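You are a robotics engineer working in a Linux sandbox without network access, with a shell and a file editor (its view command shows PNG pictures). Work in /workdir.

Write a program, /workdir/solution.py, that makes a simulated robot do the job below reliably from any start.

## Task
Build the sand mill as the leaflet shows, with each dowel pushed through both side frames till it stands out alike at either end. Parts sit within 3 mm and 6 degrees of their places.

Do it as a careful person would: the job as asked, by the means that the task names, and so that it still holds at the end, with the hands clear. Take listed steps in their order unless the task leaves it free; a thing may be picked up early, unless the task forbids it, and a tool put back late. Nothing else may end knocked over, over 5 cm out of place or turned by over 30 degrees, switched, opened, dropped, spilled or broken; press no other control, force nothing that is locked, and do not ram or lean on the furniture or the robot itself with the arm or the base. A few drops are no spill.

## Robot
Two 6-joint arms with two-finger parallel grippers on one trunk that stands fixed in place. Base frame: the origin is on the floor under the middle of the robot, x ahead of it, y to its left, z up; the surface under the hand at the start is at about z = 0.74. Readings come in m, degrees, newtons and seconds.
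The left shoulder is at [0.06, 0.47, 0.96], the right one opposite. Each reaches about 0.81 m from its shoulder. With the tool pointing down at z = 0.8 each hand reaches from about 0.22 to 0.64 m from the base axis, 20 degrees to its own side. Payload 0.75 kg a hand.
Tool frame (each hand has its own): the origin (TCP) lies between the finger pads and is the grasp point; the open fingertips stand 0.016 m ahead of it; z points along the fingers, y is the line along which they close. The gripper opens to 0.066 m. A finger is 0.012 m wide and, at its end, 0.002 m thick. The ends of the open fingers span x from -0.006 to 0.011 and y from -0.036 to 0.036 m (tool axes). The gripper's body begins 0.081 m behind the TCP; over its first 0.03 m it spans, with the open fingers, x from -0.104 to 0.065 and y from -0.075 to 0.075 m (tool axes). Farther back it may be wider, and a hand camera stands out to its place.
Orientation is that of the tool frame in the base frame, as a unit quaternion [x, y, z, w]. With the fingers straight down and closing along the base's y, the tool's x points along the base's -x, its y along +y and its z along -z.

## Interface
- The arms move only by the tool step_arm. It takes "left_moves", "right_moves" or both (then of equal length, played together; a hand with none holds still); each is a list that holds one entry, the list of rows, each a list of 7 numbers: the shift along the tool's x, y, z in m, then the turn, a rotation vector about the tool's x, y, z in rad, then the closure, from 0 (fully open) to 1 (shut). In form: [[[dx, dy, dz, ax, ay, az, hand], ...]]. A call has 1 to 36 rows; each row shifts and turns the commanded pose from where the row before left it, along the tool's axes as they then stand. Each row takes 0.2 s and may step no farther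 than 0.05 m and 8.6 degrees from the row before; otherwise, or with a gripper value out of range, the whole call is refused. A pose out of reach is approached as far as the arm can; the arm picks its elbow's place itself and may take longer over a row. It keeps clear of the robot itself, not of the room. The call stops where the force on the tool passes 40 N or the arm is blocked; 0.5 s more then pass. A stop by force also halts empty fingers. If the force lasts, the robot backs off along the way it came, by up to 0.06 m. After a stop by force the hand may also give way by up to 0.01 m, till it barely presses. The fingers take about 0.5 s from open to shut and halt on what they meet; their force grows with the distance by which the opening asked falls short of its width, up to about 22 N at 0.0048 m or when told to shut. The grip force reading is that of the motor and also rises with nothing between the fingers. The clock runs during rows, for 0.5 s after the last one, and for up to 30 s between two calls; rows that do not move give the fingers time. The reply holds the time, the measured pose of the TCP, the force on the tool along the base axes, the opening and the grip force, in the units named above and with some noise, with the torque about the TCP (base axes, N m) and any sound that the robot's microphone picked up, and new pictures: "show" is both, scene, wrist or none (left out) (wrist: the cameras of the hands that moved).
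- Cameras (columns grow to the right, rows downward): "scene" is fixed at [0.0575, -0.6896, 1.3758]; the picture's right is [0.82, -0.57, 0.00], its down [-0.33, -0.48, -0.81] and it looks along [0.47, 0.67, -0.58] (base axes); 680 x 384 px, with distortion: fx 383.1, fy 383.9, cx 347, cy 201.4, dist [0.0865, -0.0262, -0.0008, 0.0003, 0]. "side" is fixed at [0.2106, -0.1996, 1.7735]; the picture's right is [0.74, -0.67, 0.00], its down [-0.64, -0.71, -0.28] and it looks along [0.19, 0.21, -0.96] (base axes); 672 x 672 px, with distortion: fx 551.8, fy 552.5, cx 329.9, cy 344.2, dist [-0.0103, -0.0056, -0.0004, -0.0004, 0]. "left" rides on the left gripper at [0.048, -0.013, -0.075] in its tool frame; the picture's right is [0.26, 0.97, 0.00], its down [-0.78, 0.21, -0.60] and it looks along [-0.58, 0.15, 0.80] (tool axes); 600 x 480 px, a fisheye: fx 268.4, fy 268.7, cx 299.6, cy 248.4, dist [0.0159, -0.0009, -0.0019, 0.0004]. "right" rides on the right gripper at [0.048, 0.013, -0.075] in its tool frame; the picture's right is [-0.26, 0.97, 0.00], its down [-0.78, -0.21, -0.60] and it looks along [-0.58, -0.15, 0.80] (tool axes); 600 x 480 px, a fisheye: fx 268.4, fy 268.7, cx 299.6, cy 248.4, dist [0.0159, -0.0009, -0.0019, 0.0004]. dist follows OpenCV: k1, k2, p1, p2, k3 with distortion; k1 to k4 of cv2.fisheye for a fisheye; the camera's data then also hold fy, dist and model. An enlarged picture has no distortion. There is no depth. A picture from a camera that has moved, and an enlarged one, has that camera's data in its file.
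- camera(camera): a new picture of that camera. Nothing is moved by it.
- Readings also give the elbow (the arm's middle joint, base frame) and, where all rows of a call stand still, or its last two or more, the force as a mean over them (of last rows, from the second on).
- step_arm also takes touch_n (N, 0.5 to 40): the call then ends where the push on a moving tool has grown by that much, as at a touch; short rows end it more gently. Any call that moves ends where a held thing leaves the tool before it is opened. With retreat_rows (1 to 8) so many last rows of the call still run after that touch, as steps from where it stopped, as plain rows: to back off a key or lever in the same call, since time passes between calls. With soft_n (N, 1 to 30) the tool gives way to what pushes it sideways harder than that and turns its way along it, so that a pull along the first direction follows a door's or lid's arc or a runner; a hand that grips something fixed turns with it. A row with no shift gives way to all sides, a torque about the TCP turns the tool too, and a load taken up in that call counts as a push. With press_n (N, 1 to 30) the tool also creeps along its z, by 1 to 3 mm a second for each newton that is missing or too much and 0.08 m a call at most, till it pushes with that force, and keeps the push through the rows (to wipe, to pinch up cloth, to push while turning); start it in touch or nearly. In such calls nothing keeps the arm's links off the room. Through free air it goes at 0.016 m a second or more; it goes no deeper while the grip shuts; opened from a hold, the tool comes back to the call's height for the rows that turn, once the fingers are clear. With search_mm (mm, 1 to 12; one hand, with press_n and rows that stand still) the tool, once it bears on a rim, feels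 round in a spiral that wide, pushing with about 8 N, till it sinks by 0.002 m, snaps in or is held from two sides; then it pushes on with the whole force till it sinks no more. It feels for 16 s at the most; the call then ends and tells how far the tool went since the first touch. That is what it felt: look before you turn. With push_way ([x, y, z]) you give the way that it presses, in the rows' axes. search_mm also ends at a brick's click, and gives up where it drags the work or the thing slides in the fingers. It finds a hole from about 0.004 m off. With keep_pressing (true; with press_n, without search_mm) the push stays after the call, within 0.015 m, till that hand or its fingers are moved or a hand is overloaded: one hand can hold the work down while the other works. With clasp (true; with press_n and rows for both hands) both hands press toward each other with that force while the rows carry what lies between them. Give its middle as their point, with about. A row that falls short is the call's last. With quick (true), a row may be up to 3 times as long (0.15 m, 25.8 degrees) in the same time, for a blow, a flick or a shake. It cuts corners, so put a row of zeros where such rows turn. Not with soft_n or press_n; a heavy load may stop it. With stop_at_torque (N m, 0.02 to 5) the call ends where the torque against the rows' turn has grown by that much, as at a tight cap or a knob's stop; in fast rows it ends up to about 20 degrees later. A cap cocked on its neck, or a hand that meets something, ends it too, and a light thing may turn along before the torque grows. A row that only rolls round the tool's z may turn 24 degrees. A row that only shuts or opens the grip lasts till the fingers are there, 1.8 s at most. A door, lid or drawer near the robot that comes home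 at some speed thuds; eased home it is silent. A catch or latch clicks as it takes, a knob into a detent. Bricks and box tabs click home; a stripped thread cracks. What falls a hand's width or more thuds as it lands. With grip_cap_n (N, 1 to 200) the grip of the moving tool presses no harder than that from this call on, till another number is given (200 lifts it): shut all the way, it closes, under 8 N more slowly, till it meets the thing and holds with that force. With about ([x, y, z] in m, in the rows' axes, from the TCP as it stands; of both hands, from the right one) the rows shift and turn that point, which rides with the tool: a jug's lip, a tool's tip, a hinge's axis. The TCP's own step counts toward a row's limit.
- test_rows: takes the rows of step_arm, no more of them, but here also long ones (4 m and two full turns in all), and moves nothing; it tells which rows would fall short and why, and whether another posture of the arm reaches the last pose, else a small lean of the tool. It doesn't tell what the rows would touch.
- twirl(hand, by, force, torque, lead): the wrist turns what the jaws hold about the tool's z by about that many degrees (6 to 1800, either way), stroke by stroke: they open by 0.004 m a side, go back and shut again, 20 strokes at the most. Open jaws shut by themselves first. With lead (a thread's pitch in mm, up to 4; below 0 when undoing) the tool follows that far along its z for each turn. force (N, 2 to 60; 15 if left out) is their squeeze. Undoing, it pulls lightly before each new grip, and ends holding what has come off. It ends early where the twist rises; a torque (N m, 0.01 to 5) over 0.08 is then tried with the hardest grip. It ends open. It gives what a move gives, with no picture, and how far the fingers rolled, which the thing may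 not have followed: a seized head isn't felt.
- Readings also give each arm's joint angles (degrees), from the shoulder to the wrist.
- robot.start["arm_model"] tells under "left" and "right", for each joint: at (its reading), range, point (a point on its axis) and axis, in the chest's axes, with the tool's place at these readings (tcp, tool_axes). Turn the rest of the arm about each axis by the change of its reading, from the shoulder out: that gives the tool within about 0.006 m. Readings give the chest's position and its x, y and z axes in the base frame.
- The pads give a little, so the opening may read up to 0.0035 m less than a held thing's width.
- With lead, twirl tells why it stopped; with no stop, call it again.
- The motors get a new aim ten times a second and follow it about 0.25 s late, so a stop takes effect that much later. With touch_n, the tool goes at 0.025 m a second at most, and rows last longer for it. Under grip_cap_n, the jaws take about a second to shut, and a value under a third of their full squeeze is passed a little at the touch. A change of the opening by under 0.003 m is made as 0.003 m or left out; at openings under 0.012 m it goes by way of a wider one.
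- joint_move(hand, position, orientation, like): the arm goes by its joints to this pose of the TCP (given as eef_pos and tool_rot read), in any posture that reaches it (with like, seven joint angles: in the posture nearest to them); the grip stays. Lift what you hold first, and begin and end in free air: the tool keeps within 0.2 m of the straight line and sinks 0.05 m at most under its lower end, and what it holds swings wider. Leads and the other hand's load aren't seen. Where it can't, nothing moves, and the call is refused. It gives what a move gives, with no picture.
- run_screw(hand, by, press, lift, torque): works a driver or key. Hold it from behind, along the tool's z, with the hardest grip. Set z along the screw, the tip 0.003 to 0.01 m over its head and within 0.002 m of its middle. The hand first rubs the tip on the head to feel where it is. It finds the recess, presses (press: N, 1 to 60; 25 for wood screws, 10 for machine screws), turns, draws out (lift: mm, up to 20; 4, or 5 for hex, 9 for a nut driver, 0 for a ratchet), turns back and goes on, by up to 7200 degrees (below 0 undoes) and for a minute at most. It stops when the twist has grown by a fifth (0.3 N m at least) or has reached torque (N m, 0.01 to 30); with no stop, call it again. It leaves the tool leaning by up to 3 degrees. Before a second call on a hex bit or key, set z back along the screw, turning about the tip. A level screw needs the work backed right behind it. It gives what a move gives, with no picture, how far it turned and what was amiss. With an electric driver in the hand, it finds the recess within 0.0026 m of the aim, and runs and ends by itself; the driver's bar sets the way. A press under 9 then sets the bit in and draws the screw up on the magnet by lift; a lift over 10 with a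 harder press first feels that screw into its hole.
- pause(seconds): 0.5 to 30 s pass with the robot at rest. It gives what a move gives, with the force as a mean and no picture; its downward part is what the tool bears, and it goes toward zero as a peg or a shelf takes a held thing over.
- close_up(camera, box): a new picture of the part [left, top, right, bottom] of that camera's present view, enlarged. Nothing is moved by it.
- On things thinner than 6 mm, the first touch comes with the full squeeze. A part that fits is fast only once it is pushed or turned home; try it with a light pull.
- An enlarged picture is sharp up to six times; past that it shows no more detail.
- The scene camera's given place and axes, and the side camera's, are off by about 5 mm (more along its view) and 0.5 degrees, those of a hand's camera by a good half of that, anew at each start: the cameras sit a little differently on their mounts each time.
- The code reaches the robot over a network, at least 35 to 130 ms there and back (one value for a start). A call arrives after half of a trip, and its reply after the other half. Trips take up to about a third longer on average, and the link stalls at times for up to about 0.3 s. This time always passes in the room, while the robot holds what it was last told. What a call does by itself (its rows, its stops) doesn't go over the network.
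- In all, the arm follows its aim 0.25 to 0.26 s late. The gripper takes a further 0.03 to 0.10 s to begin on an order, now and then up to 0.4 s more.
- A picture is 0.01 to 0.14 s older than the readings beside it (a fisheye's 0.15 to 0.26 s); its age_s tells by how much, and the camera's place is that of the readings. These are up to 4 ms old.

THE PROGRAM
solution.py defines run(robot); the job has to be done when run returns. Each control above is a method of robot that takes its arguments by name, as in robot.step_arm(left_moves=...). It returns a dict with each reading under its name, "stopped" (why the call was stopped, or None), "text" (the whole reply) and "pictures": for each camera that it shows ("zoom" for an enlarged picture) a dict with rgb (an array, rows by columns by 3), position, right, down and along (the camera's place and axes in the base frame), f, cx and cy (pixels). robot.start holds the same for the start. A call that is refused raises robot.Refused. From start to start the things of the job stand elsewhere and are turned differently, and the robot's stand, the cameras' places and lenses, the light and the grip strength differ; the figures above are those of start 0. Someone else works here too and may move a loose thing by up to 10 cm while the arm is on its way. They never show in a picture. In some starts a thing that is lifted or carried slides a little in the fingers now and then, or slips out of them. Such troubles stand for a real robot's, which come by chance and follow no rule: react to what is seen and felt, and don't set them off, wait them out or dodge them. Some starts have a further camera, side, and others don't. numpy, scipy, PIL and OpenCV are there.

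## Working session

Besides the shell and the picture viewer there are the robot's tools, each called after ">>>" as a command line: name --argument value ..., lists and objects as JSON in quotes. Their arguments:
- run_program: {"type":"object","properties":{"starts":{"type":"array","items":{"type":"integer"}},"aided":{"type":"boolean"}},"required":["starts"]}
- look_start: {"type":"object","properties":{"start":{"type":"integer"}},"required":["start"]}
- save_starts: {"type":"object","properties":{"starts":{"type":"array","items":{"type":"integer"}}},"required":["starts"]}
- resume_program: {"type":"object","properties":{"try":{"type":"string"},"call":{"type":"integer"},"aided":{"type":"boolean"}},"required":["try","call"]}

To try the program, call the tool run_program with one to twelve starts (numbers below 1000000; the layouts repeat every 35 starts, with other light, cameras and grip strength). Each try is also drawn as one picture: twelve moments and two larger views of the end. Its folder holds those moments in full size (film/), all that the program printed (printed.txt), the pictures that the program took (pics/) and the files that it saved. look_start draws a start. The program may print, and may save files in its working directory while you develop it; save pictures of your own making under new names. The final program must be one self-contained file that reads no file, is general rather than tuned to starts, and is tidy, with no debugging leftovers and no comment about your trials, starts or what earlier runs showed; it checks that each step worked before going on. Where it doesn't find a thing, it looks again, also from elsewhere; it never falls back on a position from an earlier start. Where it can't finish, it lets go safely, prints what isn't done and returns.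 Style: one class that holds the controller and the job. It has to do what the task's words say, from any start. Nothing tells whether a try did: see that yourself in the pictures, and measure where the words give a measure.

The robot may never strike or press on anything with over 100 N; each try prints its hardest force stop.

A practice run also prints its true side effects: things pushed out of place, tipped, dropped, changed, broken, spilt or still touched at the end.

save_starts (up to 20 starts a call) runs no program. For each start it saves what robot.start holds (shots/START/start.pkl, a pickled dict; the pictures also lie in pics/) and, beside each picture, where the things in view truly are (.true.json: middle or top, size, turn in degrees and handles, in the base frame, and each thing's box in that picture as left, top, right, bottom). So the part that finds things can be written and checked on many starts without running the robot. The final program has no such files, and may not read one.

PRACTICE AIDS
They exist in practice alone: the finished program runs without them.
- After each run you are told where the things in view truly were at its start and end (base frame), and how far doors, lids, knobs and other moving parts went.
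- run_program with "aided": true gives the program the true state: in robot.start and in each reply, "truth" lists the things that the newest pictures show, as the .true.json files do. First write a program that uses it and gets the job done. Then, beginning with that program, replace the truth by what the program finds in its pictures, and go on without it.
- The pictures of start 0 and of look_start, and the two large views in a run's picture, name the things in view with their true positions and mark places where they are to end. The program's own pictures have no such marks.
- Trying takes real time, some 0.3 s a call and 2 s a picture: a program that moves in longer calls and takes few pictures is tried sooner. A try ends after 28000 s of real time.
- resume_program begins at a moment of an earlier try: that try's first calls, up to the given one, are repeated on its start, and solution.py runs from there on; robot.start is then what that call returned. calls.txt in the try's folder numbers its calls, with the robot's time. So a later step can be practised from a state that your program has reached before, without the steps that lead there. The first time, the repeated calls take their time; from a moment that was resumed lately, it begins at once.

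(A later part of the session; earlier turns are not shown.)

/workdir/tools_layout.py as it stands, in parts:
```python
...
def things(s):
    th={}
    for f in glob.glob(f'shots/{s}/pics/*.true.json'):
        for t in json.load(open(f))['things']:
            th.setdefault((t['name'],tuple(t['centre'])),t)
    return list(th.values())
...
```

View /workdir/tmp/leaflet.png

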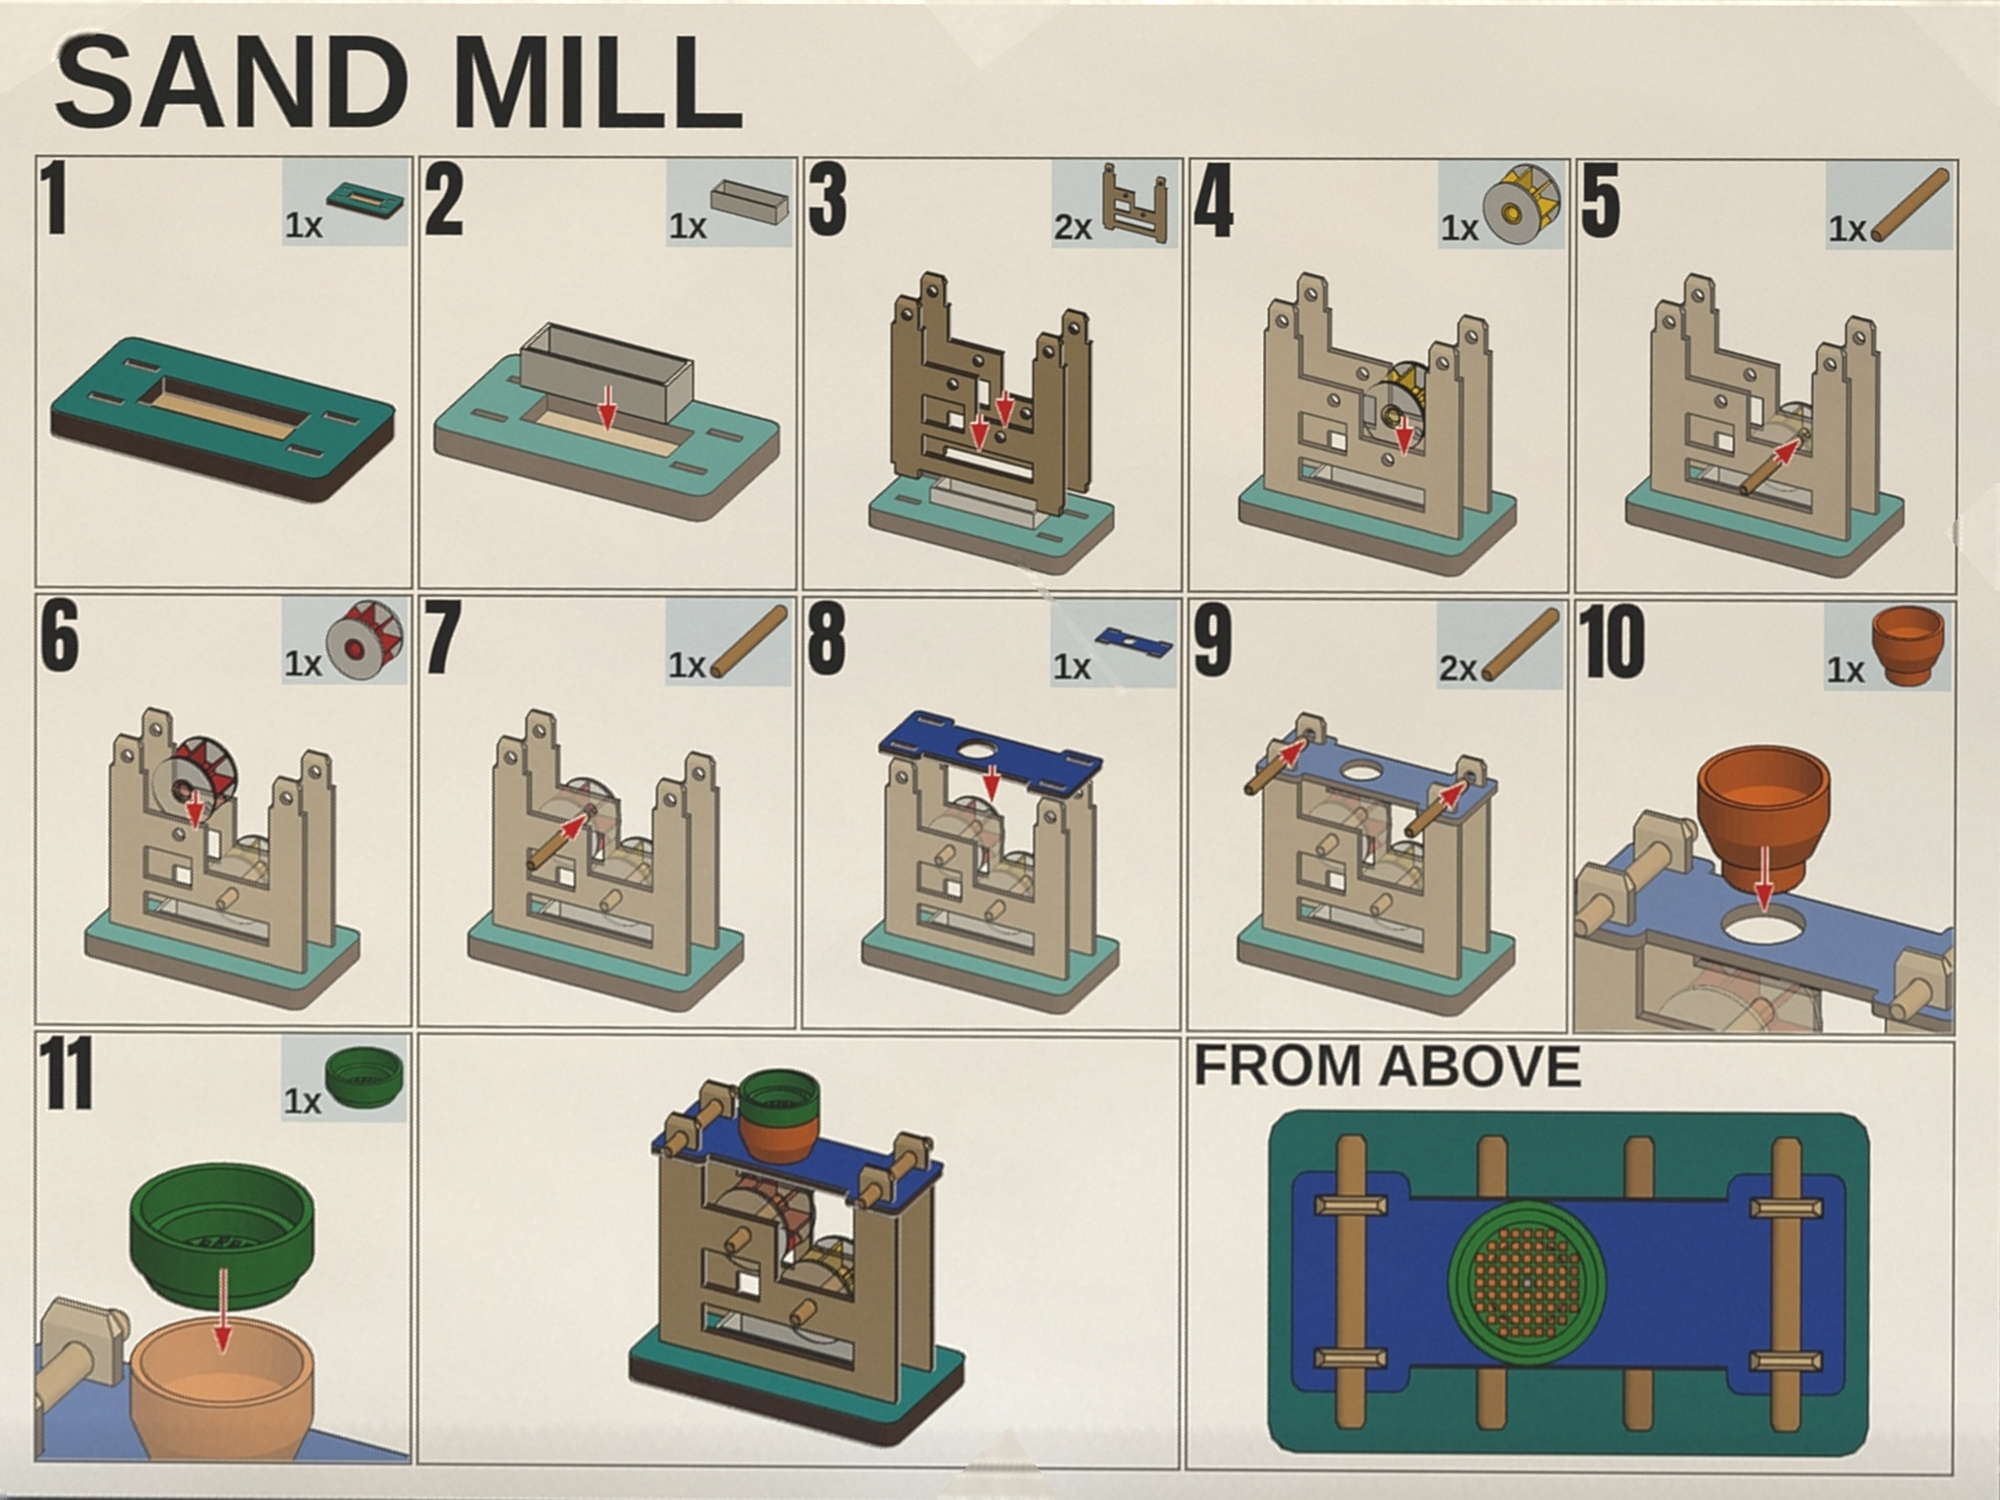

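```bash
cd /workdir; python3 -c "
from PIL import Image
d='runs/003_start0/pics/'
W=Image.new('RGB',(1360,770+672))
for i,n in enumerate(['007','008','009','010']): W.paste(Image.open(d+n+'_zoom.png'),((i%2)*680,(i//2)*385))
for i,n in enumerate(['011','012']): W.paste(Image.open(d+n+'_zoom.png'),(i*680,770))
W.save('tmp/a.png')"
```

```text
(no output)
```

View /workdir/tmp/a.png

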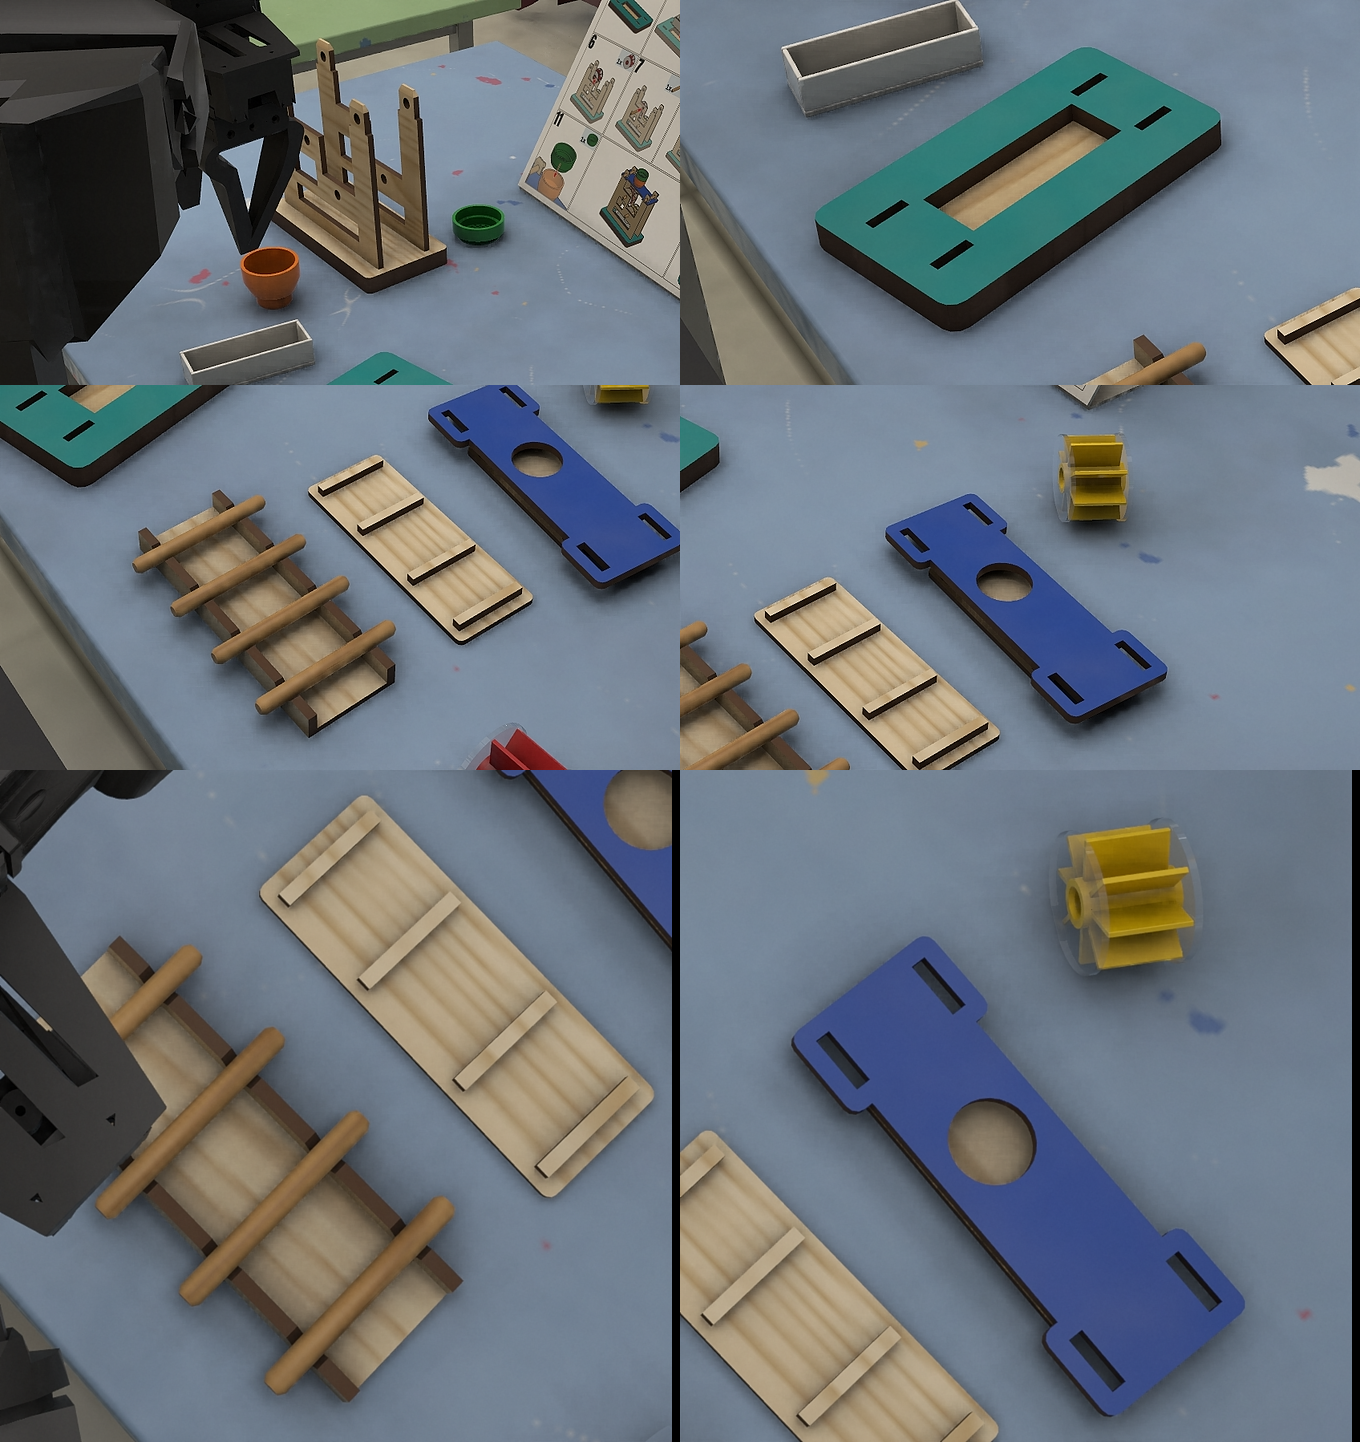

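>>> save_starts --starts '[35,36,70,105,1000,1001,54321,999999]'

```text
shots/35: start.pkl, pics/000_scene.true.json, pics/000_right.true.json, pics/000_left.true.json, pics/000_side.true.json
shots/36: start.pkl, pics/000_scene.true.json, pics/000_right.true.json, pics/000_left.true.json, pics/000_side.true.json
shots/70: start.pkl, pics/000_scene.true.json, pics/000_right.true.json, pics/000_left.true.json, pics/000_side.true.json
shots/105: start.pkl, pics/000_scene.true.json, pics/000_right.true.json, pics/000_left.true.json, pics/000_side.true.json
shots/1000: start.pkl, pics/000_scene.true.json, pics/000_right.true.json, pics/000_left.true.json, pics/000_side.true.json
shots/1001: start.pkl, pics/000_scene.true.json, pics/000_right.true.json, pics/000_left.true.json, pics/000_side.true.json
shots/54321: start.pkl, pics/000_scene.true.json, pics/000_right.true.json, pics/000_left.true.json, pics/000_side.true.json
shots/999999: start.pkl, pics/000_scene.true.json, pics/000_right.true.json, pics/000_left.true.json, pics/000_side.true.json
```

```bash
cd /workdir
cat > tmp/kin0.py <<'EOF'
import pickle,numpy as np
from scipy.spatial.transform import Rotation as Rot
for s in (0,1,2,13):
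  d=pickle.load(open(f'shots/{s}/start.pkl','rb'))
  for h in ('left','right'):
    m=d['arm_model'][h]
    P=np.array(m['point']);A=np.array(m['axis']);q=np.radians(m['at'])
    # undo all joints
    R=np.eye(3);t=np.zeros(3);P0=[];A0=[]
    for i in range(7):
        P0.append(R@P[i]+t);A0.append(R@A[i])
        if i==2: continue
        Ri=Rot.from_rotvec(-q[i]*A0[-1]/np.linalg.norm(A0[-1])).as_matrix()
        R=Ri@R;t=Ri@(t-P0[-1])+P0[-1]
    np.set_printoptions(precision=4,suppress=True,linewidth=200)
    print(s,h,np.array(P0).tolist() if 0 else np.array(P0).ravel());print('  ',np.array(A0).ravel());print('  ',R@m['tcp']+t,(R@np.array(m['tool_axes']).T).T.ravel())
EOF
python3 tmp/kin0.py
cat > solution.py <<'EOF'
import numpy as np, os, sys, time
from scipy.spatial.transform import Rotation as Rot
def run(robot):
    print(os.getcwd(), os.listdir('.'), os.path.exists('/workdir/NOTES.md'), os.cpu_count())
    def show(tag,r):
        print(tag,r['t'],r['right_eef_pos'],np.round(np.degrees((Rot.from_quat(r['right_tool_rot'])*Rot.from_quat([0,1,0,0]).inv()).as_rotvec()),2),r['right_joint angles'],r['right_ft_force'],r['right_opening'],r['right_finger_force'],r['stopped'])
    def step(rows,**k):
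        t=time.time();r=robot.step_arm(right_moves=[rows],**k);r['wall']=time.time()-t;return r
    show('start',robot.start)
    for i in range(3):
        r=step([[0]*7]*2);show('zero',r)
    print(r['text'],r['wall'],r.keys())
    r=step([[-.025,0,0,0,0,0,0]]*4);show('x+100',r)
    r=step([[0,0,0,0,0,0,0]]*4);show('zero',r)
    r=step([[0,0,.025,0,0,0,0]]*8);show('z-200',r)
    r=step([[0,0,0,0,0,0,0]]*4);show('zero',r)
    for ax in range(3):
        for sg in (1,-1):
            for i in range(8):
                row=[0]*7;row[ax]=-sg*.001
                r=step([row]);show(f'ax{ax} {-sg}',r)
    for g in (.2,.4,.6,.8,.9,1,.5,0):
        r=step([[0,0,0,0,0,0,g]]);show(f'grip {g}',r)
    t=time.time();r=robot.camera(camera='right');print(time.time()-t,r['text'],r.keys())
    t=time.time();r=robot.close_up(camera='right',box=[200,100,400,260]);print(time.time()-t,r['text'],{a:(b if a!='rgb' else b.shape) for a,b in r['pictures']['zoom'].items()})
    r=robot.close_up(camera='right',box=[0,0,200,160]);print(r['text'],{a:(b if a!='rgb' else b.shape) for a,b in r['pictures']['zoom'].items()})
    r=robot.close_up(camera='right',box=[0,0,600,480]);print(r['text'],{a:(b if a!='rgb' else b.shape) for a,b in r['pictures']['zoom'].items()})
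    r=robot.test_rows(right_moves=[[[-.4,0,0,0,0,0,0]]]);print(r)
EOF
```

```text
0 left [ 0.06    0.47   -0.048   0.06    0.47    0.      0.06    0.47    0.      0.1196  0.47    0.3     0.1196  0.4699  0.5     0.1197  0.47    0.6     0.1197  0.47    0.7047]
   [ 0.      0.     -1.      0.      1.      0.      0.      0.      0.      0.      1.     -0.     -0.0001  0.     -1.0001  0.0001  1.      0.     -0.0002  0.     -1.    ]
   [0.1196 0.47   0.7997] [ 1.     -0.0008  0.0006  0.0009  1.     -0.     -0.0006  0.      1.    ]
0 right [ 0.06   -0.47   -0.048   0.06   -0.47    0.      0.06   -0.47    0.      0.1195 -0.47    0.3     0.1196 -0.47    0.5001  0.1196 -0.47    0.6001  0.1196 -0.47    0.7048]
   [ 0.      0.      1.      0.      1.0001  0.      0.      0.      0.      0.      1.0001  0.      0.0001 -0.      1.     -0.0001  1.     -0.      0.      0.      1.    ]
   [ 0.1196 -0.47    0.7998] [ 1.      0.0009  0.0007 -0.001   1.      0.     -0.0008  0.      1.    ]
1 left [ 0.06    0.47   -0.048   0.06    0.47   -0.      0.06    0.47   -0.      0.1195  0.47    0.3     0.1195  0.47    0.5001  0.1195  0.47    0.6     0.1195  0.47    0.7047]
   [ 0.      0.     -1.     -0.      1.      0.      0.      0.      0.     -0.      1.     -0.      0.     -0.     -1.     -0.0001  1.      0.      0.0001  0.     -1.    ]
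   [0.1194 0.47   0.7997] [ 1.     -0.0008  0.0008  0.0007  1.      0.     -0.0009 -0.      1.    ]
1 right [ 0.06   -0.47   -0.0481  0.06   -0.47   -0.      0.06   -0.47    0.      0.1196 -0.47    0.3     0.1195 -0.47    0.5     0.1196 -0.47    0.5999  0.1195 -0.47    0.7047]
   [ 0.      0.      1.      0.0001  1.      0.      0.      0.      0.      0.0001  1.     -0.      0.      0.      1.      0.0001  1.     -0.      0.      0.0001  1.0001]
   [ 0.1194 -0.47    0.7996] [ 1.      0.0007  0.0008 -0.0007  1.     -0.     -0.0008  0.0001  1.    ]
2 left [ 0.06    0.47   -0.048   0.06    0.47    0.      0.06    0.47    0.      0.1195  0.4699  0.3     0.1195  0.47    0.5001  0.1195  0.47    0.6001  0.1195  0.47    0.7048]
   [ 0.      0.     -1.      0.      1.      0.      0.      0.      0.      0.      1.      0.      0.0001 -0.     -1.     -0.0001  1.     -0.      0.0001  0.0001 -1.    ]
   [0.1194 0.47   0.7998] [ 1.     -0.0006  0.0009  0.0007  1.      0.     -0.0009 -0.0001  1.    ]
2 right [ 0.06   -0.47   -0.0481  0.06   -0.47    0.      0.06   -0.47   -0.      0.1195 -0.47    0.3     0.1195 -0.47    0.5     0.1195 -0.47    0.6001  0.1196 -0.4701  0.7048]
   [ 0.      0.      1.     -0.0001  1.      0.      0.      0.      0.     -0.0001  1.      0.     -0.     -0.0001  1.     -0.0001  1.      0.      0.0001 -0.      1.    ]
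   [ 0.1195 -0.4701  0.7998] [ 1.      0.0009  0.0007 -0.0009  1.     -0.     -0.0007 -0.      1.    ]
13 left [ 0.06    0.47   -0.048   0.06    0.47    0.      0.06    0.47    0.      0.1196  0.47    0.2999  0.1195  0.47    0.5     0.1195  0.47    0.6     0.1195  0.47    0.7047]
   [ 0.      0.     -1.     -0.      1.      0.      0.      0.      0.     -0.      1.      0.      0.      0.     -1.     -0.0001  1.      0.      0.0001 -0.     -1.    ]
   [0.1194 0.47   0.7997] [ 1.     -0.0007  0.0009  0.0007  1.      0.     -0.0009 -0.0001  1.    ]
13 right [ 0.06   -0.47   -0.048   0.06   -0.47    0.      0.06   -0.47    0.      0.1196 -0.47    0.3     0.1196 -0.47    0.5     0.1196 -0.4701  0.6     0.1196 -0.47    0.7047]
   [ 0.      0.      1.     -0.      1.      0.      0.      0.      0.     -0.      1.     -0.     -0.0001 -0.      1.      0.      1.      0.     -0.      0.      1.    ]
   [ 0.1195 -0.47    0.7997] [ 1.      0.0007  0.0009 -0.0008  1.     -0.0001 -0.0008  0.      1.    ]
```

>>> run_program --starts '[0]'

```text
start 0: the program ran to its end; ended at 59 s after 68 calls; force stops 0; side effects: none; picture: runs/005_start0/film.png
truly, at the start (base frame, m): mill base middle [0.388, 0.029, 0.749], turned 15.0 degrees; catch tray middle [0.372, 0.173, 0.753], turned -7.0 degrees; side frame middle [0.589, 0.322, 0.836], turned -87.0 degrees; side frame middle [0.535, 0.319, 0.836], turned -87.0 degrees; paddle wheel middle [0.666, -0.186, 0.768], turned 56.0 degrees; paddle wheel middle [0.37, -0.406, 0.768], turned 6.0 degrees; dowel middle [0.342, -0.143, 0.755], turned -88.0 degrees; dowel middle [0.343, -0.187, 0.755], turned -88.0 degrees; dowel middle [0.345, -0.231, 0.755], turned -88.0 degrees; dowel middle [0.346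, -0.275, 0.755], turned -88.0 degrees; top deck middle [0.558, -0.233, 0.755], turned -95.0 degrees; sand hopper middle [0.441, 0.264, 0.762], turned -77.0 degrees; sand sieve middle [0.67, 0.255, 0.75], turned -85.0 degrees; frame rack middle [0.562, 0.32, 0.749], turned -87.0 degrees; dowel rest middle [0.344, -0.209, 0.748], turned -88.0 degrees; wheel cradle middle [0.455, -0.22, 0.745], turned -90.0 degrees
truly, at the end (base frame, m): mill base middle [0.388, 0.029, 0.749], turned 15.0 degrees; catch tray middle [0.372, 0.173, 0.753], turned -7.0 degrees; side frame middle [0.589, 0.322, 0.836], turned -87.0 degrees; side frame middle [0.535, 0.319, 0.836], turned -87.0 degrees; paddle wheel middle [0.666, -0.186, 0.768], turned 56.0 degrees; paddle wheel middle [0.37, -0.406, 0.768], turned 6.0 degrees; dowel middle [0.342, -0.143, 0.755], turned -88.0 degrees; dowel middle [0.343, -0.187, 0.755], turned -88.0 degrees; dowel middle [0.345, -0.231, 0.755], turned -88.0 degrees; dowel middle [0.346, -0.275, 0.755], turned -88.0 degrees; top deck middle [0.558, -0.233, 0.755], turned -95.0 degrees; sand hopper middle [0.441, 0.264, 0.762], turned -77.0 degrees; sand sieve middle [0.67, 0.255, 0.75], turned -85.0 degrees; dowel rest middle [0.344, -0.209, 0.748], turned -88.0 degrees; wheel cradle middle [0.455, -0.22, 0.745], turned -90.0 degrees; deck rest middle [0.558, -0.233, 0.746], turned -95.0 degrees
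0.0, 65.8, 49.0] [0.1, 1.0, -0.3] 0.0661 0.0 None
grip 0.2 51.3 [0.3622, -0.1199, 0.8694] [-0.69  0.57  0.23] [49.2, 28.2, 0.0, 87.0, 0.0, 65.8, 49.0] [0.3, 0.5, 0.1] 0.0529 0.0 None
grip 0.4 52.3 [0.3622, -0.1199, 0.8693] [-0.69  0.57  0.23] [49.2, 28.2, 0.0, 87.0, 0.0, 65.8, 49.0] [0.0, 0.6, 0.4] 0.04 0.1 None
grip 0.6 53.3 [0.3621, -0.1199, 0.8692] [-0.69  0.57  0.23] [49.2, 28.2, 0.0, 87.0, 0.0, 65.8, 49.0] [-0.3, 0.8, 0.9] 0.0259 0.2 None
grip 0.8 54.2 [0.3621, -0.1199, 0.8691] [-0.69  0.57  0.23] [49.2, 28.2, 0.0, 87.0, 0.0, 65.8, 49.0] [0.4, -0.2, 0.0] 0.013 0.1 None
grip 0.9 55.0 [0.3621, -0.12, 0.8691] [-0.69  0.57  0.23] [49.2, 28.2, 0.0, 87.0, 0.0, 65.8, 49.0] [0.9, -0.1, 0.5] 0.0059 0.1 None
grip 1 56.0 [0.362, -0.12, 0.869] [-0.69  0.57  0.23] [49.2, 28.2, 0.0, 87.0, 0.0, 65.8, 49.0] [0.0, -0.2, 0.0] 0.0 17.0 None
grip 0.5 57.1 [0.362, -0.12, 0.869] [-0.69  0.57  0.23] [49.2, 28.2, 0.0, 87.0, 0.0, 65.8, 49.0] [-0.5, 0.0, 0.2] 0.0329 0.2 None
grip 0 58.1 [0.3618, -0.1201, 0.869] [-0.8   0.57  0.23] [49.2, 28.2, 0.0, 87.0, 0.0, 65.8, 49.0] [1.4, -0.4, 0.6] 0.0661 0.1 None
1.3230218887329102 taken dict_keys(['stopped', 'text', 'taken', 'pictures'])
0.770334005355835 2.57 times; it has an f, cx and cy of its own {'position': array([ 0.3143, -0.1071,  0.9447]), 'right': array([ 0.2522,  0.9676, -0.0158]), 'down': array([ 0.7828, -0.1944,  0.5911]), 'along': array([ 0.5688, -0.1615, -0.8064]), 'f': 688.7, 'cx': 298.5, 'cy': 506.9, 'age_s': 0.227, 'rgb': (600, 600, 3)}
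1.25 times; it has an f, cx and cy of its own {'position': array([ 0.3143, -0.1072,  0.9447]), 'right': array([ 0.2522,  0.9676, -0.0158]), 'down': array([ 0.7828, -0.1944,  0.5911]), 'along': array([ 0.5688, -0.1615, -0.8064]), 'f': 335.7, 'cx': 719.7, 'cy': 719.7, 'age_s': 0.234, 'rgb': (600, 600, 3)}
0.52 times; it has an f, cx and cy of its own {'position': array([ 0.3143, -0.1072,  0.9447]), 'right': array([ 0.2522,  0.9676, -0.0158]), 'down': array([ 0.7828, -0.1944,  0.5911]), 'along': array([ 0.5687, -0.1615, -0.8064]), 'f': 139.9, 'cx': 299.8, 'cy': 299.8, 'age_s': 0.208, 'rgb': (600, 600, 3)}
{'stopped': None, 'text': 'right hand would fall short: row 1 (row 1: joint 2 at its end (1 is at the shoulder); short by 0.224 m and 0.0 degrees; no clear posture reaches the last pose from here)', 'right hand would fall short': 'row 1 (row 1: joint 2 at its end (1 is at the shoulder); short by 0.224 m and 0.0 degrees; no clear posture reaches the last pose from here)', 'pictures': {}}
```

```bash
cd /workdir; cat $(ls -d runs/* | tail -1)/printed.txt
```

```text
/workdir/runs/005_start0 ['.link', 'solution.py', 'printed.txt', 'pics'] True 2
start 0.0 [0.2633, -0.1183, 1.0682] [-0.8   0.46  0.23] [60.0, 9.9, 0.0, 75.7, 0.0, 95.4, 59.7] [0.8, 0.1, 0.3] 0.0661 0.0 None
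zero 1.0 [0.2633, -0.1183, 1.0682] [-0.8   0.46  0.23] [60.0, 9.9, 0.0, 75.7, 0.0, 95.4, 59.7] [-0.2, -0.8, -0.4] 0.0661 0.0 None
zero 2.1 [0.2633, -0.1183, 1.0683] [-0.8   0.46  0.23] [60.0, 9.9, 0.0, 75.7, 0.0, 95.4, 59.7] [0.4, -0.4, -0.6] 0.0661 0.1 None
zero 3.1 [0.2633, -0.1183, 1.0683] [-0.8   0.46  0.23] [60.0, 9.9, 0.0, 75.7, 0.0, 95.4, 59.7] [-0.4, 0.0, 0.0] 0.0661 0.0 None
t: 3.1
left_eef_pos: [0.3735, 0.1868, 0.9915]
left_tool_rot: [0.002, 1.0, 0.006, -0.005]
left_ft_force: [-1.0, 1.0, -0.4]
left_mean force: [-0.85, 0.83, -0.76]
left_ft_torque: [-0.04, -0.04, 0.03]
left_opening: 0.0661
left_finger_force: 0.1
left_joint angles: [42.1, 13.8, 0.0, 85.1, -0.1, 82.1, 41.9]
left_elbow: [0.1561, 0.3829, 1.2371]
right_eef_pos: [0.2633, -0.1183, 1.0683]
right_tool_rot: [-0.002, 1.0, -0.007, -0.004]
right_ft_force: [-0.4, 0.0, 0.0]
right_mean force: [0.01, -0.07, -0.25]
right_ft_torque: [0.06, 0.0, 0.02]
right_opening: 0.0661
right_finger_force: 0.0
right_joint angles: [60.0, 9.9, 0.0, 75.7, 0.0, 95.4, 59.7]
right_elbow: [0.115, -0.3739, 1.2451]
right joints allow a turn about the tool's z of: [110.0, -230.0]
chest position: [-0.0, -0.0001, 0.96]
chest axes: [[1.0, 0.0, 0.0], [0.0, 1.0, 0.0], [0.0, 0.0, 1.0]] 0.5738496780395508 dict_keys(['stopped', 'text', 't', 'left_eef_pos', 'left_tool_rot', 'left_ft_force', 'left_mean force', 'left_ft_torque', 'left_opening', 'left_finger_force', 'left_joint angles', 'left_elbow', 'right_eef_pos', 'right_tool_rot', 'right_ft_force', 'right_mean force', 'right_ft_torque', 'right_opening', 'right_finger_force', 'right_joint angles', 'right_elbow', "right joints allow a turn about the tool's z of", 'chest position', 'chest axes', 'pictures', 'wall'])
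x+100 4.5 [0.3615, -0.1193, 1.0684] [-0.8   0.69  0.  ] [49.3, 22.7, 0.0, 56.8, 0.0, 101.5, 49.2] [-3.1, -3.1, -1.8] 0.0661 0.1 None
zero 6.0 [0.3618, -0.1189, 1.0687] [-0.69  0.57  0.11] [49.3, 22.9, 0.0, 56.6, 0.0, 101.6, 49.2] [-2.4, -3.3, -1.9] 0.0661 0.1 None
z-200 8.2 [0.3619, -0.1178, 0.8749] [-0.34  0.34  0.23] [49.4, 27.7, 0.0, 86.7, 0.0, 66.1, 49.1] [0.3, 0.5, 1.4] 0.0661 0.1 None
zero 9.8 [0.3617, -0.1177, 0.874] [-0.34  0.34  0.23] [49.4, 27.7, 0.0, 86.8, 0.0, 66.0, 49.1] [-0.4, 0.7, 1.5] 0.0661 0.0 None
ax0 -1 10.6 [0.3615, -0.1181, 0.8722] [-0.46  0.34  0.23] [49.4, 27.9, 0.0, 86.8, 0.0, 66.0, 49.1] [-0.6, -0.9, 0.7] 0.0661 0.1 None
ax0 -1 11.4 [0.3621, -0.1189, 0.8717] [-0.46  0.46  0.11] [49.3, 28.0, 0.0, 86.8, 0.0, 66.0, 49.0] [-1.4, -1.5, 0.5] 0.0661 0.1 None
ax0 -1 12.3 [0.3624, -0.1191, 0.8697] [-0.69  0.57  0.23] [49.3, 28.2, 0.0, 86.8, 0.0, 66.0, 49.0] [-2.6, -2.4, 1.0] 0.0661 0.0 None
ax0 -1 13.1 [0.363, -0.1199, 0.8689] [-0.8   0.69  0.11] [49.1, 28.3, 0.0, 86.7, 0.0, 66.0, 48.9] [-2.6, -2.4, 0.4] 0.0661 0.0 None
ax0 -1 13.9 [0.364, -0.1206, 0.869] [-0.69  0.57  0.11] [49.0, 28.4, 0.0, 86.7, 0.0, 66.0, 48.8] [-3.0, -2.2, 0.4] 0.0661 0.0 None
ax0 -1 14.8 [0.3654, -0.1202, 0.8693] [-0.69  0.57  0.23] [48.9, 28.5, 0.0, 86.3, 0.0, 66.1, 48.6] [-2.4, -2.5, 0.3] 0.0661 0.1 None
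ax0 -1 15.6 [0.3668, -0.1205, 0.869] [-0.8   0.69  0.23] [48.7, 28.7, 0.0, 86.0, 0.0, 66.3, 48.5] [-2.3, -2.7, 0.0] 0.0661 0.1 None
ax0 -1 16.5 [0.367, -0.1205, 0.8691] [-0.8   0.69  0.23] [48.7, 28.7, 0.0, 86.0, 0.0, 66.3, 48.5] [-1.6, -2.5, 0.7] 0.0661 0.0 None
ax0 1 17.3 [0.3671, -0.1204, 0.8691] [-0.69  0.57  0.23] [48.7, 28.7, 0.0, 85.9, 0.0, 66.3, 48.5] [-2.6, -3.4, 0.0] 0.0661 0.0 None
ax0 1 18.1 [0.3672, -0.1203, 0.8692] [-0.69  0.57  0.23] [48.7, 28.8, 0.0, 85.9, 0.0, 66.3, 48.5] [-1.2, -0.4, -0.3] 0.0661 0.1 None
ax0 1 19.0 [0.3672, -0.1203, 0.8691] [-0.69  0.57  0.23] [48.7, 28.8, 0.0, 85.9, 0.0, 66.3, 48.5] [1.0, 0.4, 0.3] 0.0661 0.0 None
ax0 1 19.9 [0.3671, -0.1203, 0.869] [-0.8   0.57  0.23] [48.7, 28.8, 0.0, 85.9, 0.0, 66.3, 48.5] [0.9, 0.0, 0.7] 0.0661 0.1 None
ax0 1 20.7 [0.3658, -0.1197, 0.8684] [-0.8   0.69  0.23] [48.9, 28.8, 0.0, 86.1, 0.0, 66.2, 48.7] [0.8, 1.3, -0.4] 0.0661 0.1 None
ax0 1 21.6 [0.3655, -0.1199, 0.8677] [-0.8   0.69  0.11] [48.9, 28.8, 0.0, 86.3, 0.0, 66.1, 48.7] [1.7, 1.5, -0.6] 0.0661 0.1 None
ax0 1 22.4 [0.364, -0.1197, 0.867] [-0.92  0.69  0.23] [49.0, 28.8, 0.0, 86.4, 0.0, 66.0, 48.8] [1.2, 1.5, 0.6] 0.0661 0.1 None
ax0 1 23.3 [0.3635, -0.1202, 0.8665] [-1.03  0.8   0.11] [49.0, 28.7, 0.0, 86.6, 0.0, 66.0, 48.9] [2.1, 2.6, 0.2] 0.0661 0.1 None
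ax1 -1 24.1 [0.3629, -0.1207, 0.8653] [-1.03  0.92  0.11] [49.1, 28.7, 0.0, 86.8, 0.0, 65.8, 48.9] [1.3, 1.9, -0.1] 0.0661 0.0 None
ax1 -1 24.9 [0.3619, -0.1219, 0.8635] [-1.26  1.03  0.11] [49.1, 28.7, 0.0, 87.2, 0.0, 65.6, 48.9] [3.6, 2.8, 0.2] 0.0661 0.0 None
ax1 -1 25.8 [0.3615, -0.1223, 0.8626] [-1.26  1.03  0.11] [49.1, 28.7, 0.0, 87.4, 0.0, 65.5, 48.9] [1.6, 3.3, -1.2] 0.0661 0.1 None
ax1 -1 26.6 [0.3605, -0.1238, 0.8616] [-1.37  1.15  0.11] [49.1, 28.7, 0.0, 87.7, 0.0, 65.4, 48.9] [3.1, 2.8, 0.0] 0.0661 0.0 None
ax1 -1 27.5 [0.3603, -0.1239, 0.8607] [-1.37  1.15  0.23] [49.0, 28.7, 0.0, 87.9, 0.0, 65.3, 48.8] [2.6, 3.8, -0.5] 0.0661 0.0 None
ax1 -1 28.3 [0.3601, -0.1248, 0.8607] [-1.49  1.26  0.23] [49.0, 28.6, 0.0, 88.1, 0.0, 65.3, 48.8] [3.5, 3.4, -0.6] 0.0661 0.1 None
ax1 -1 29.2 [0.3608, -0.1265, 0.861] [-1.37  1.15  0.11] [48.8, 28.5, 0.0, 88.2, 0.0, 65.2, 48.6] [2.7, 3.3, -1.3] 0.0661 0.0 None
ax1 -1 30.0 [0.3607, -0.127, 0.8613] [-1.37  1.15  0.23] [48.8, 28.3, 0.0, 88.4, 0.0, 65.2, 48.5] [2.4, 3.9, -0.1] 0.0661 0.1 None
ax1 1 30.8 [0.3606, -0.1271, 0.8614] [-1.37  1.15  0.23] [48.8, 28.3, 0.0, 88.4, 0.0, 65.2, 48.5] [2.6, 2.6, -1.3] 0.0661 0.1 None
ax1 1 31.7 [0.3606, -0.1271, 0.8615] [-1.37  1.15  0.23] [48.8, 28.3, 0.0, 88.4, 0.0, 65.2, 48.5] [1.3, 2.6, -1.0] 0.0661 0.1 None
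ax1 1 32.5 [0.3606, -0.1271, 0.8617] [-1.37  1.15  0.23] [48.8, 28.3, 0.0, 88.4, 0.0, 65.2, 48.5] [0.2, -0.4, -0.7] 0.0661 0.1 None
ax1 1 33.4 [0.3603, -0.1266, 0.8618] [-1.37  1.15  0.11] [48.8, 28.2, 0.0, 88.4, 0.0, 65.2, 48.6] [-1.5, -1.1, -0.9] 0.0661 0.0 None
ax1 1 34.2 [0.3604, -0.1264, 0.862] [-1.37  1.15  0.23] [48.8, 28.2, 0.0, 88.4, 0.0, 65.2, 48.6] [-0.7, -1.4, -1.0] 0.0661 0.0 None
ax1 1 35.0 [0.3607, -0.1247, 0.8637] [-1.15  1.03  0.23] [48.9, 28.2, 0.0, 88.0, 0.0, 65.4, 48.7] [-1.2, -1.8, -0.5] 0.0661 0.0 None
ax1 1 35.9 [0.3606, -0.1239, 0.8645] [-1.15  1.03  0.11] [49.0, 28.2, 0.0, 87.9, 0.0, 65.5, 48.8] [-1.6, -1.9, -0.9] 0.0661 0.1 None
ax1 1 36.8 [0.3609, -0.123, 0.8655] [-1.03  0.92  0.23] [49.1, 28.2, 0.0, 87.7, 0.0, 65.5, 48.9] [-1.3, -1.3, -0.9] 0.0661 0.1 None
ax2 -1 37.6 [0.3608, -0.123, 0.8658] [-1.03  0.92  0.23] [49.1, 28.2, 0.0, 87.6, 0.0, 65.6, 48.9] [-2.1, -0.8, -0.2] 0.0661 0.1 None
ax2 -1 38.4 [0.3603, -0.1231, 0.866] [-1.15  1.03  0.23] [49.1, 28.2, 0.0, 87.6, 0.0, 65.8, 48.9] [-1.3, -1.1, -1.1] 0.0661 0.0 None
ax2 -1 39.3 [0.3607, -0.1227, 0.8668] [-1.15  1.03  0.23] [49.1, 28.2, 0.0, 87.4, 0.0, 66.0, 48.9] [-1.0, -2.1, -0.5] 0.0661 0.0 None
ax2 -1 40.1 [0.3603, -0.1224, 0.867] [-1.15  1.03  0.23] [49.2, 28.2, 0.0, 87.3, 0.0, 66.0, 49.0] [-1.0, -0.3, -0.2] 0.0661 0.0 None
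ax2 -1 41.0 [0.3601, -0.1228, 0.8673] [-1.26  1.15  0.23] [49.2, 28.2, 0.0, 87.3, 0.0, 66.2, 49.0] [-1.0, -1.4, -1.2] 0.0661 0.1 None
ax2 -1 41.8 [0.3605, -0.1225, 0.8684] [-1.37  1.15  0.23] [49.2, 28.2, 0.0, 87.1, 0.0, 66.5, 49.0] [-2.5, -0.9, -2.0] 0.0661 0.0 None
ax2 -1 42.6 [0.3604, -0.1226, 0.8686] [-1.37  1.15  0.23] [49.2, 28.2, 0.0, 87.1, 0.0, 66.6, 49.0] [-0.8, -0.7, -0.5] 0.0661 0.0 None
ax2 -1 43.5 [0.3602, -0.1229, 0.8688] [-1.49  1.15  0.23] [49.2, 28.2, 0.0, 87.0, 0.0, 66.7, 49.0] [-0.6, -0.9, -1.2] 0.0661 0.1 None
ax2 1 44.4 [0.36, -0.1226, 0.8692] [-1.49  1.15  0.23] [49.2, 28.2, 0.0, 87.0, 0.0, 66.7, 49.0] [-0.6, -2.3, -1.7] 0.0661 0.1 None
ax2 1 45.2 [0.3601, -0.1225, 0.8694] [-1.37  1.15  0.23] [49.2, 28.2, 0.0, 87.0, 0.0, 66.7, 49.0] [-0.4, 0.0, -0.5] 0.0661 0.0 None
ax2 1 46.0 [0.3605, -0.1219, 0.8695] [-1.26  1.15  0.23] [49.2, 28.2, 0.0, 87.0, 0.0, 66.6, 49.0] [0.0, -0.2, 0.6] 0.0661 0.0 None
ax2 1 46.9 [0.3605, -0.1218, 0.8696] [-1.26  1.03  0.23] [49.2, 28.1, 0.0, 87.0, 0.0, 66.6, 49.0] [0.8, 0.4, 0.0] 0.0661 0.1 None
ax2 1 47.7 [0.3607, -0.1217, 0.8696] [-1.26  1.03  0.23] [49.2, 28.1, 0.0, 86.9, 0.0, 66.5, 49.0] [-0.3, -0.4, 0.0] 0.0661 0.1 None
ax2 1 48.5 [0.3615, -0.121, 0.8697] [-1.03  0.92  0.23] [49.2, 28.1, 0.0, 86.9, 0.0, 66.3, 49.0] [1.0, -0.5, 0.1] 0.0661 0.0 None
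ax2 1 49.4 [0.3616, -0.1209, 0.8697] [-1.03  0.8   0.23] [49.2, 28.1, 0.0, 86.9, 0.0, 66.2, 49.0] [0.2, -0.4, -0.1] 0.0661 0.1 None
ax2 1 50.2 [0.3623, -0.1198, 0.8695] [-0.69  0.57  0.23] [49.2, 28.1, 0.0, 86.9, 0.0, 65.8, 49.0] [0.1, 1.0, -0.3] 0.0661 0.0 None
grip 0.2 51.3 [0.3622, -0.1199, 0.8694] [-0.69  0.57  0.23] [49.2, 28.2, 0.0, 87.0, 0.0, 65.8, 49.0] [0.3, 0.5, 0.1] 0.0529 0.0 None
grip 0.4 52.3 [0.3622, -0.1199, 0.8693] [-0.69  0.57  0.23] [49.2, 28.2, 0.0, 87.0, 0.0, 65.8, 49.0] [0.0, 0.6, 0.4] 0.04 0.1 None
grip 0.6 53.3 [0.3621, -0.1199, 0.8692] [-0.69  0.57  0.23] [49.2, 28.2, 0.0, 87.0, 0.0, 65.8, 49.0] [-0.3, 0.8, 0.9] 0.0259 0.2 None
grip 0.8 54.2 [0.3621, -0.1199, 0.8691] [-0.69  0.57  0.23] [49.2, 28.2, 0.0, 87.0, 0.0, 65.8, 49.0] [0.4, -0.2, 0.0] 0.013 0.1 None
grip 0.9 55.0 [0.3621, -0.12, 0.8691] [-0.69  0.57  0.23] [49.2, 28.2, 0.0, 87.0, 0.0, 65.8, 49.0] [0.9, -0.1, 0.5] 0.0059 0.1 None
grip 1 56.0 [0.362, -0.12, 0.869] [-0.69  0.57  0.23] [49.2, 28.2, 0.0, 87.0, 0.0, 65.8, 49.0] [0.0, -0.2, 0.0] 0.0 17.0 None
grip 0.5 57.1 [0.362, -0.12, 0.869] [-0.69  0.57  0.23] [49.2, 28.2, 0.0, 87.0, 0.0, 65.8, 49.0] [-0.5, 0.0, 0.2] 0.0329 0.2 None
grip 0 58.1 [0.3618, -0.1201, 0.869] [-0.8   0.57  0.23] [49.2, 28.2, 0.0, 87.0, 0.0, 65.8, 49.0] [1.4, -0.4, 0.6] 0.0661 0.1 None
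1.3230218887329102 taken dict_keys(['stopped', 'text', 'taken', 'pictures'])
0.770334005355835 2.57 times; it has an f, cx and cy of its own {'position': array([ 0.3143, -0.1071,  0.9447]), 'right': array([ 0.2522,  0.9676, -0.0158]), 'down': array([ 0.7828, -0.1944,  0.5911]), 'along': array([ 0.5688, -0.1615, -0.8064]), 'f': 688.7, 'cx': 298.5, 'cy': 506.9, 'age_s': 0.227, 'rgb': (600, 600, 3)}
1.25 times; it has an f, cx and cy of its own {'position': array([ 0.3143, -0.1072,  0.9447]), 'right': array([ 0.2522,  0.9676, -0.0158]), 'down': array([ 0.7828, -0.1944,  0.5911]), 'along': array([ 0.5688, -0.1615, -0.8064]), 'f': 335.7, 'cx': 719.7, 'cy': 719.7, 'age_s': 0.234, 'rgb': (600, 600, 3)}
0.52 times; it has an f, cx and cy of its own {'position': array([ 0.3143, -0.1072,  0.9447]), 'right': array([ 0.2522,  0.9676, -0.0158]), 'down': array([ 0.7828, -0.1944,  0.5911]), 'along': array([ 0.5687, -0.1615, -0.8064]), 'f': 139.9, 'cx': 299.8, 'cy': 299.8, 'age_s': 0.208, 'rgb': (600, 600, 3)}
{'stopped': None, 'text': 'right hand would fall short: row 1 (row 1: joint 2 at its end (1 is at the shoulder); short by 0.224 m and 0.0 degrees; no clear posture reaches the last pose from here)', 'right hand would fall short': 'row 1 (row 1: joint 2 at its end (1 is at the shoulder); short by 0.224 m and 0.0 degrees; no clear posture reaches the last pose from here)', 'pictures': {}}
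```

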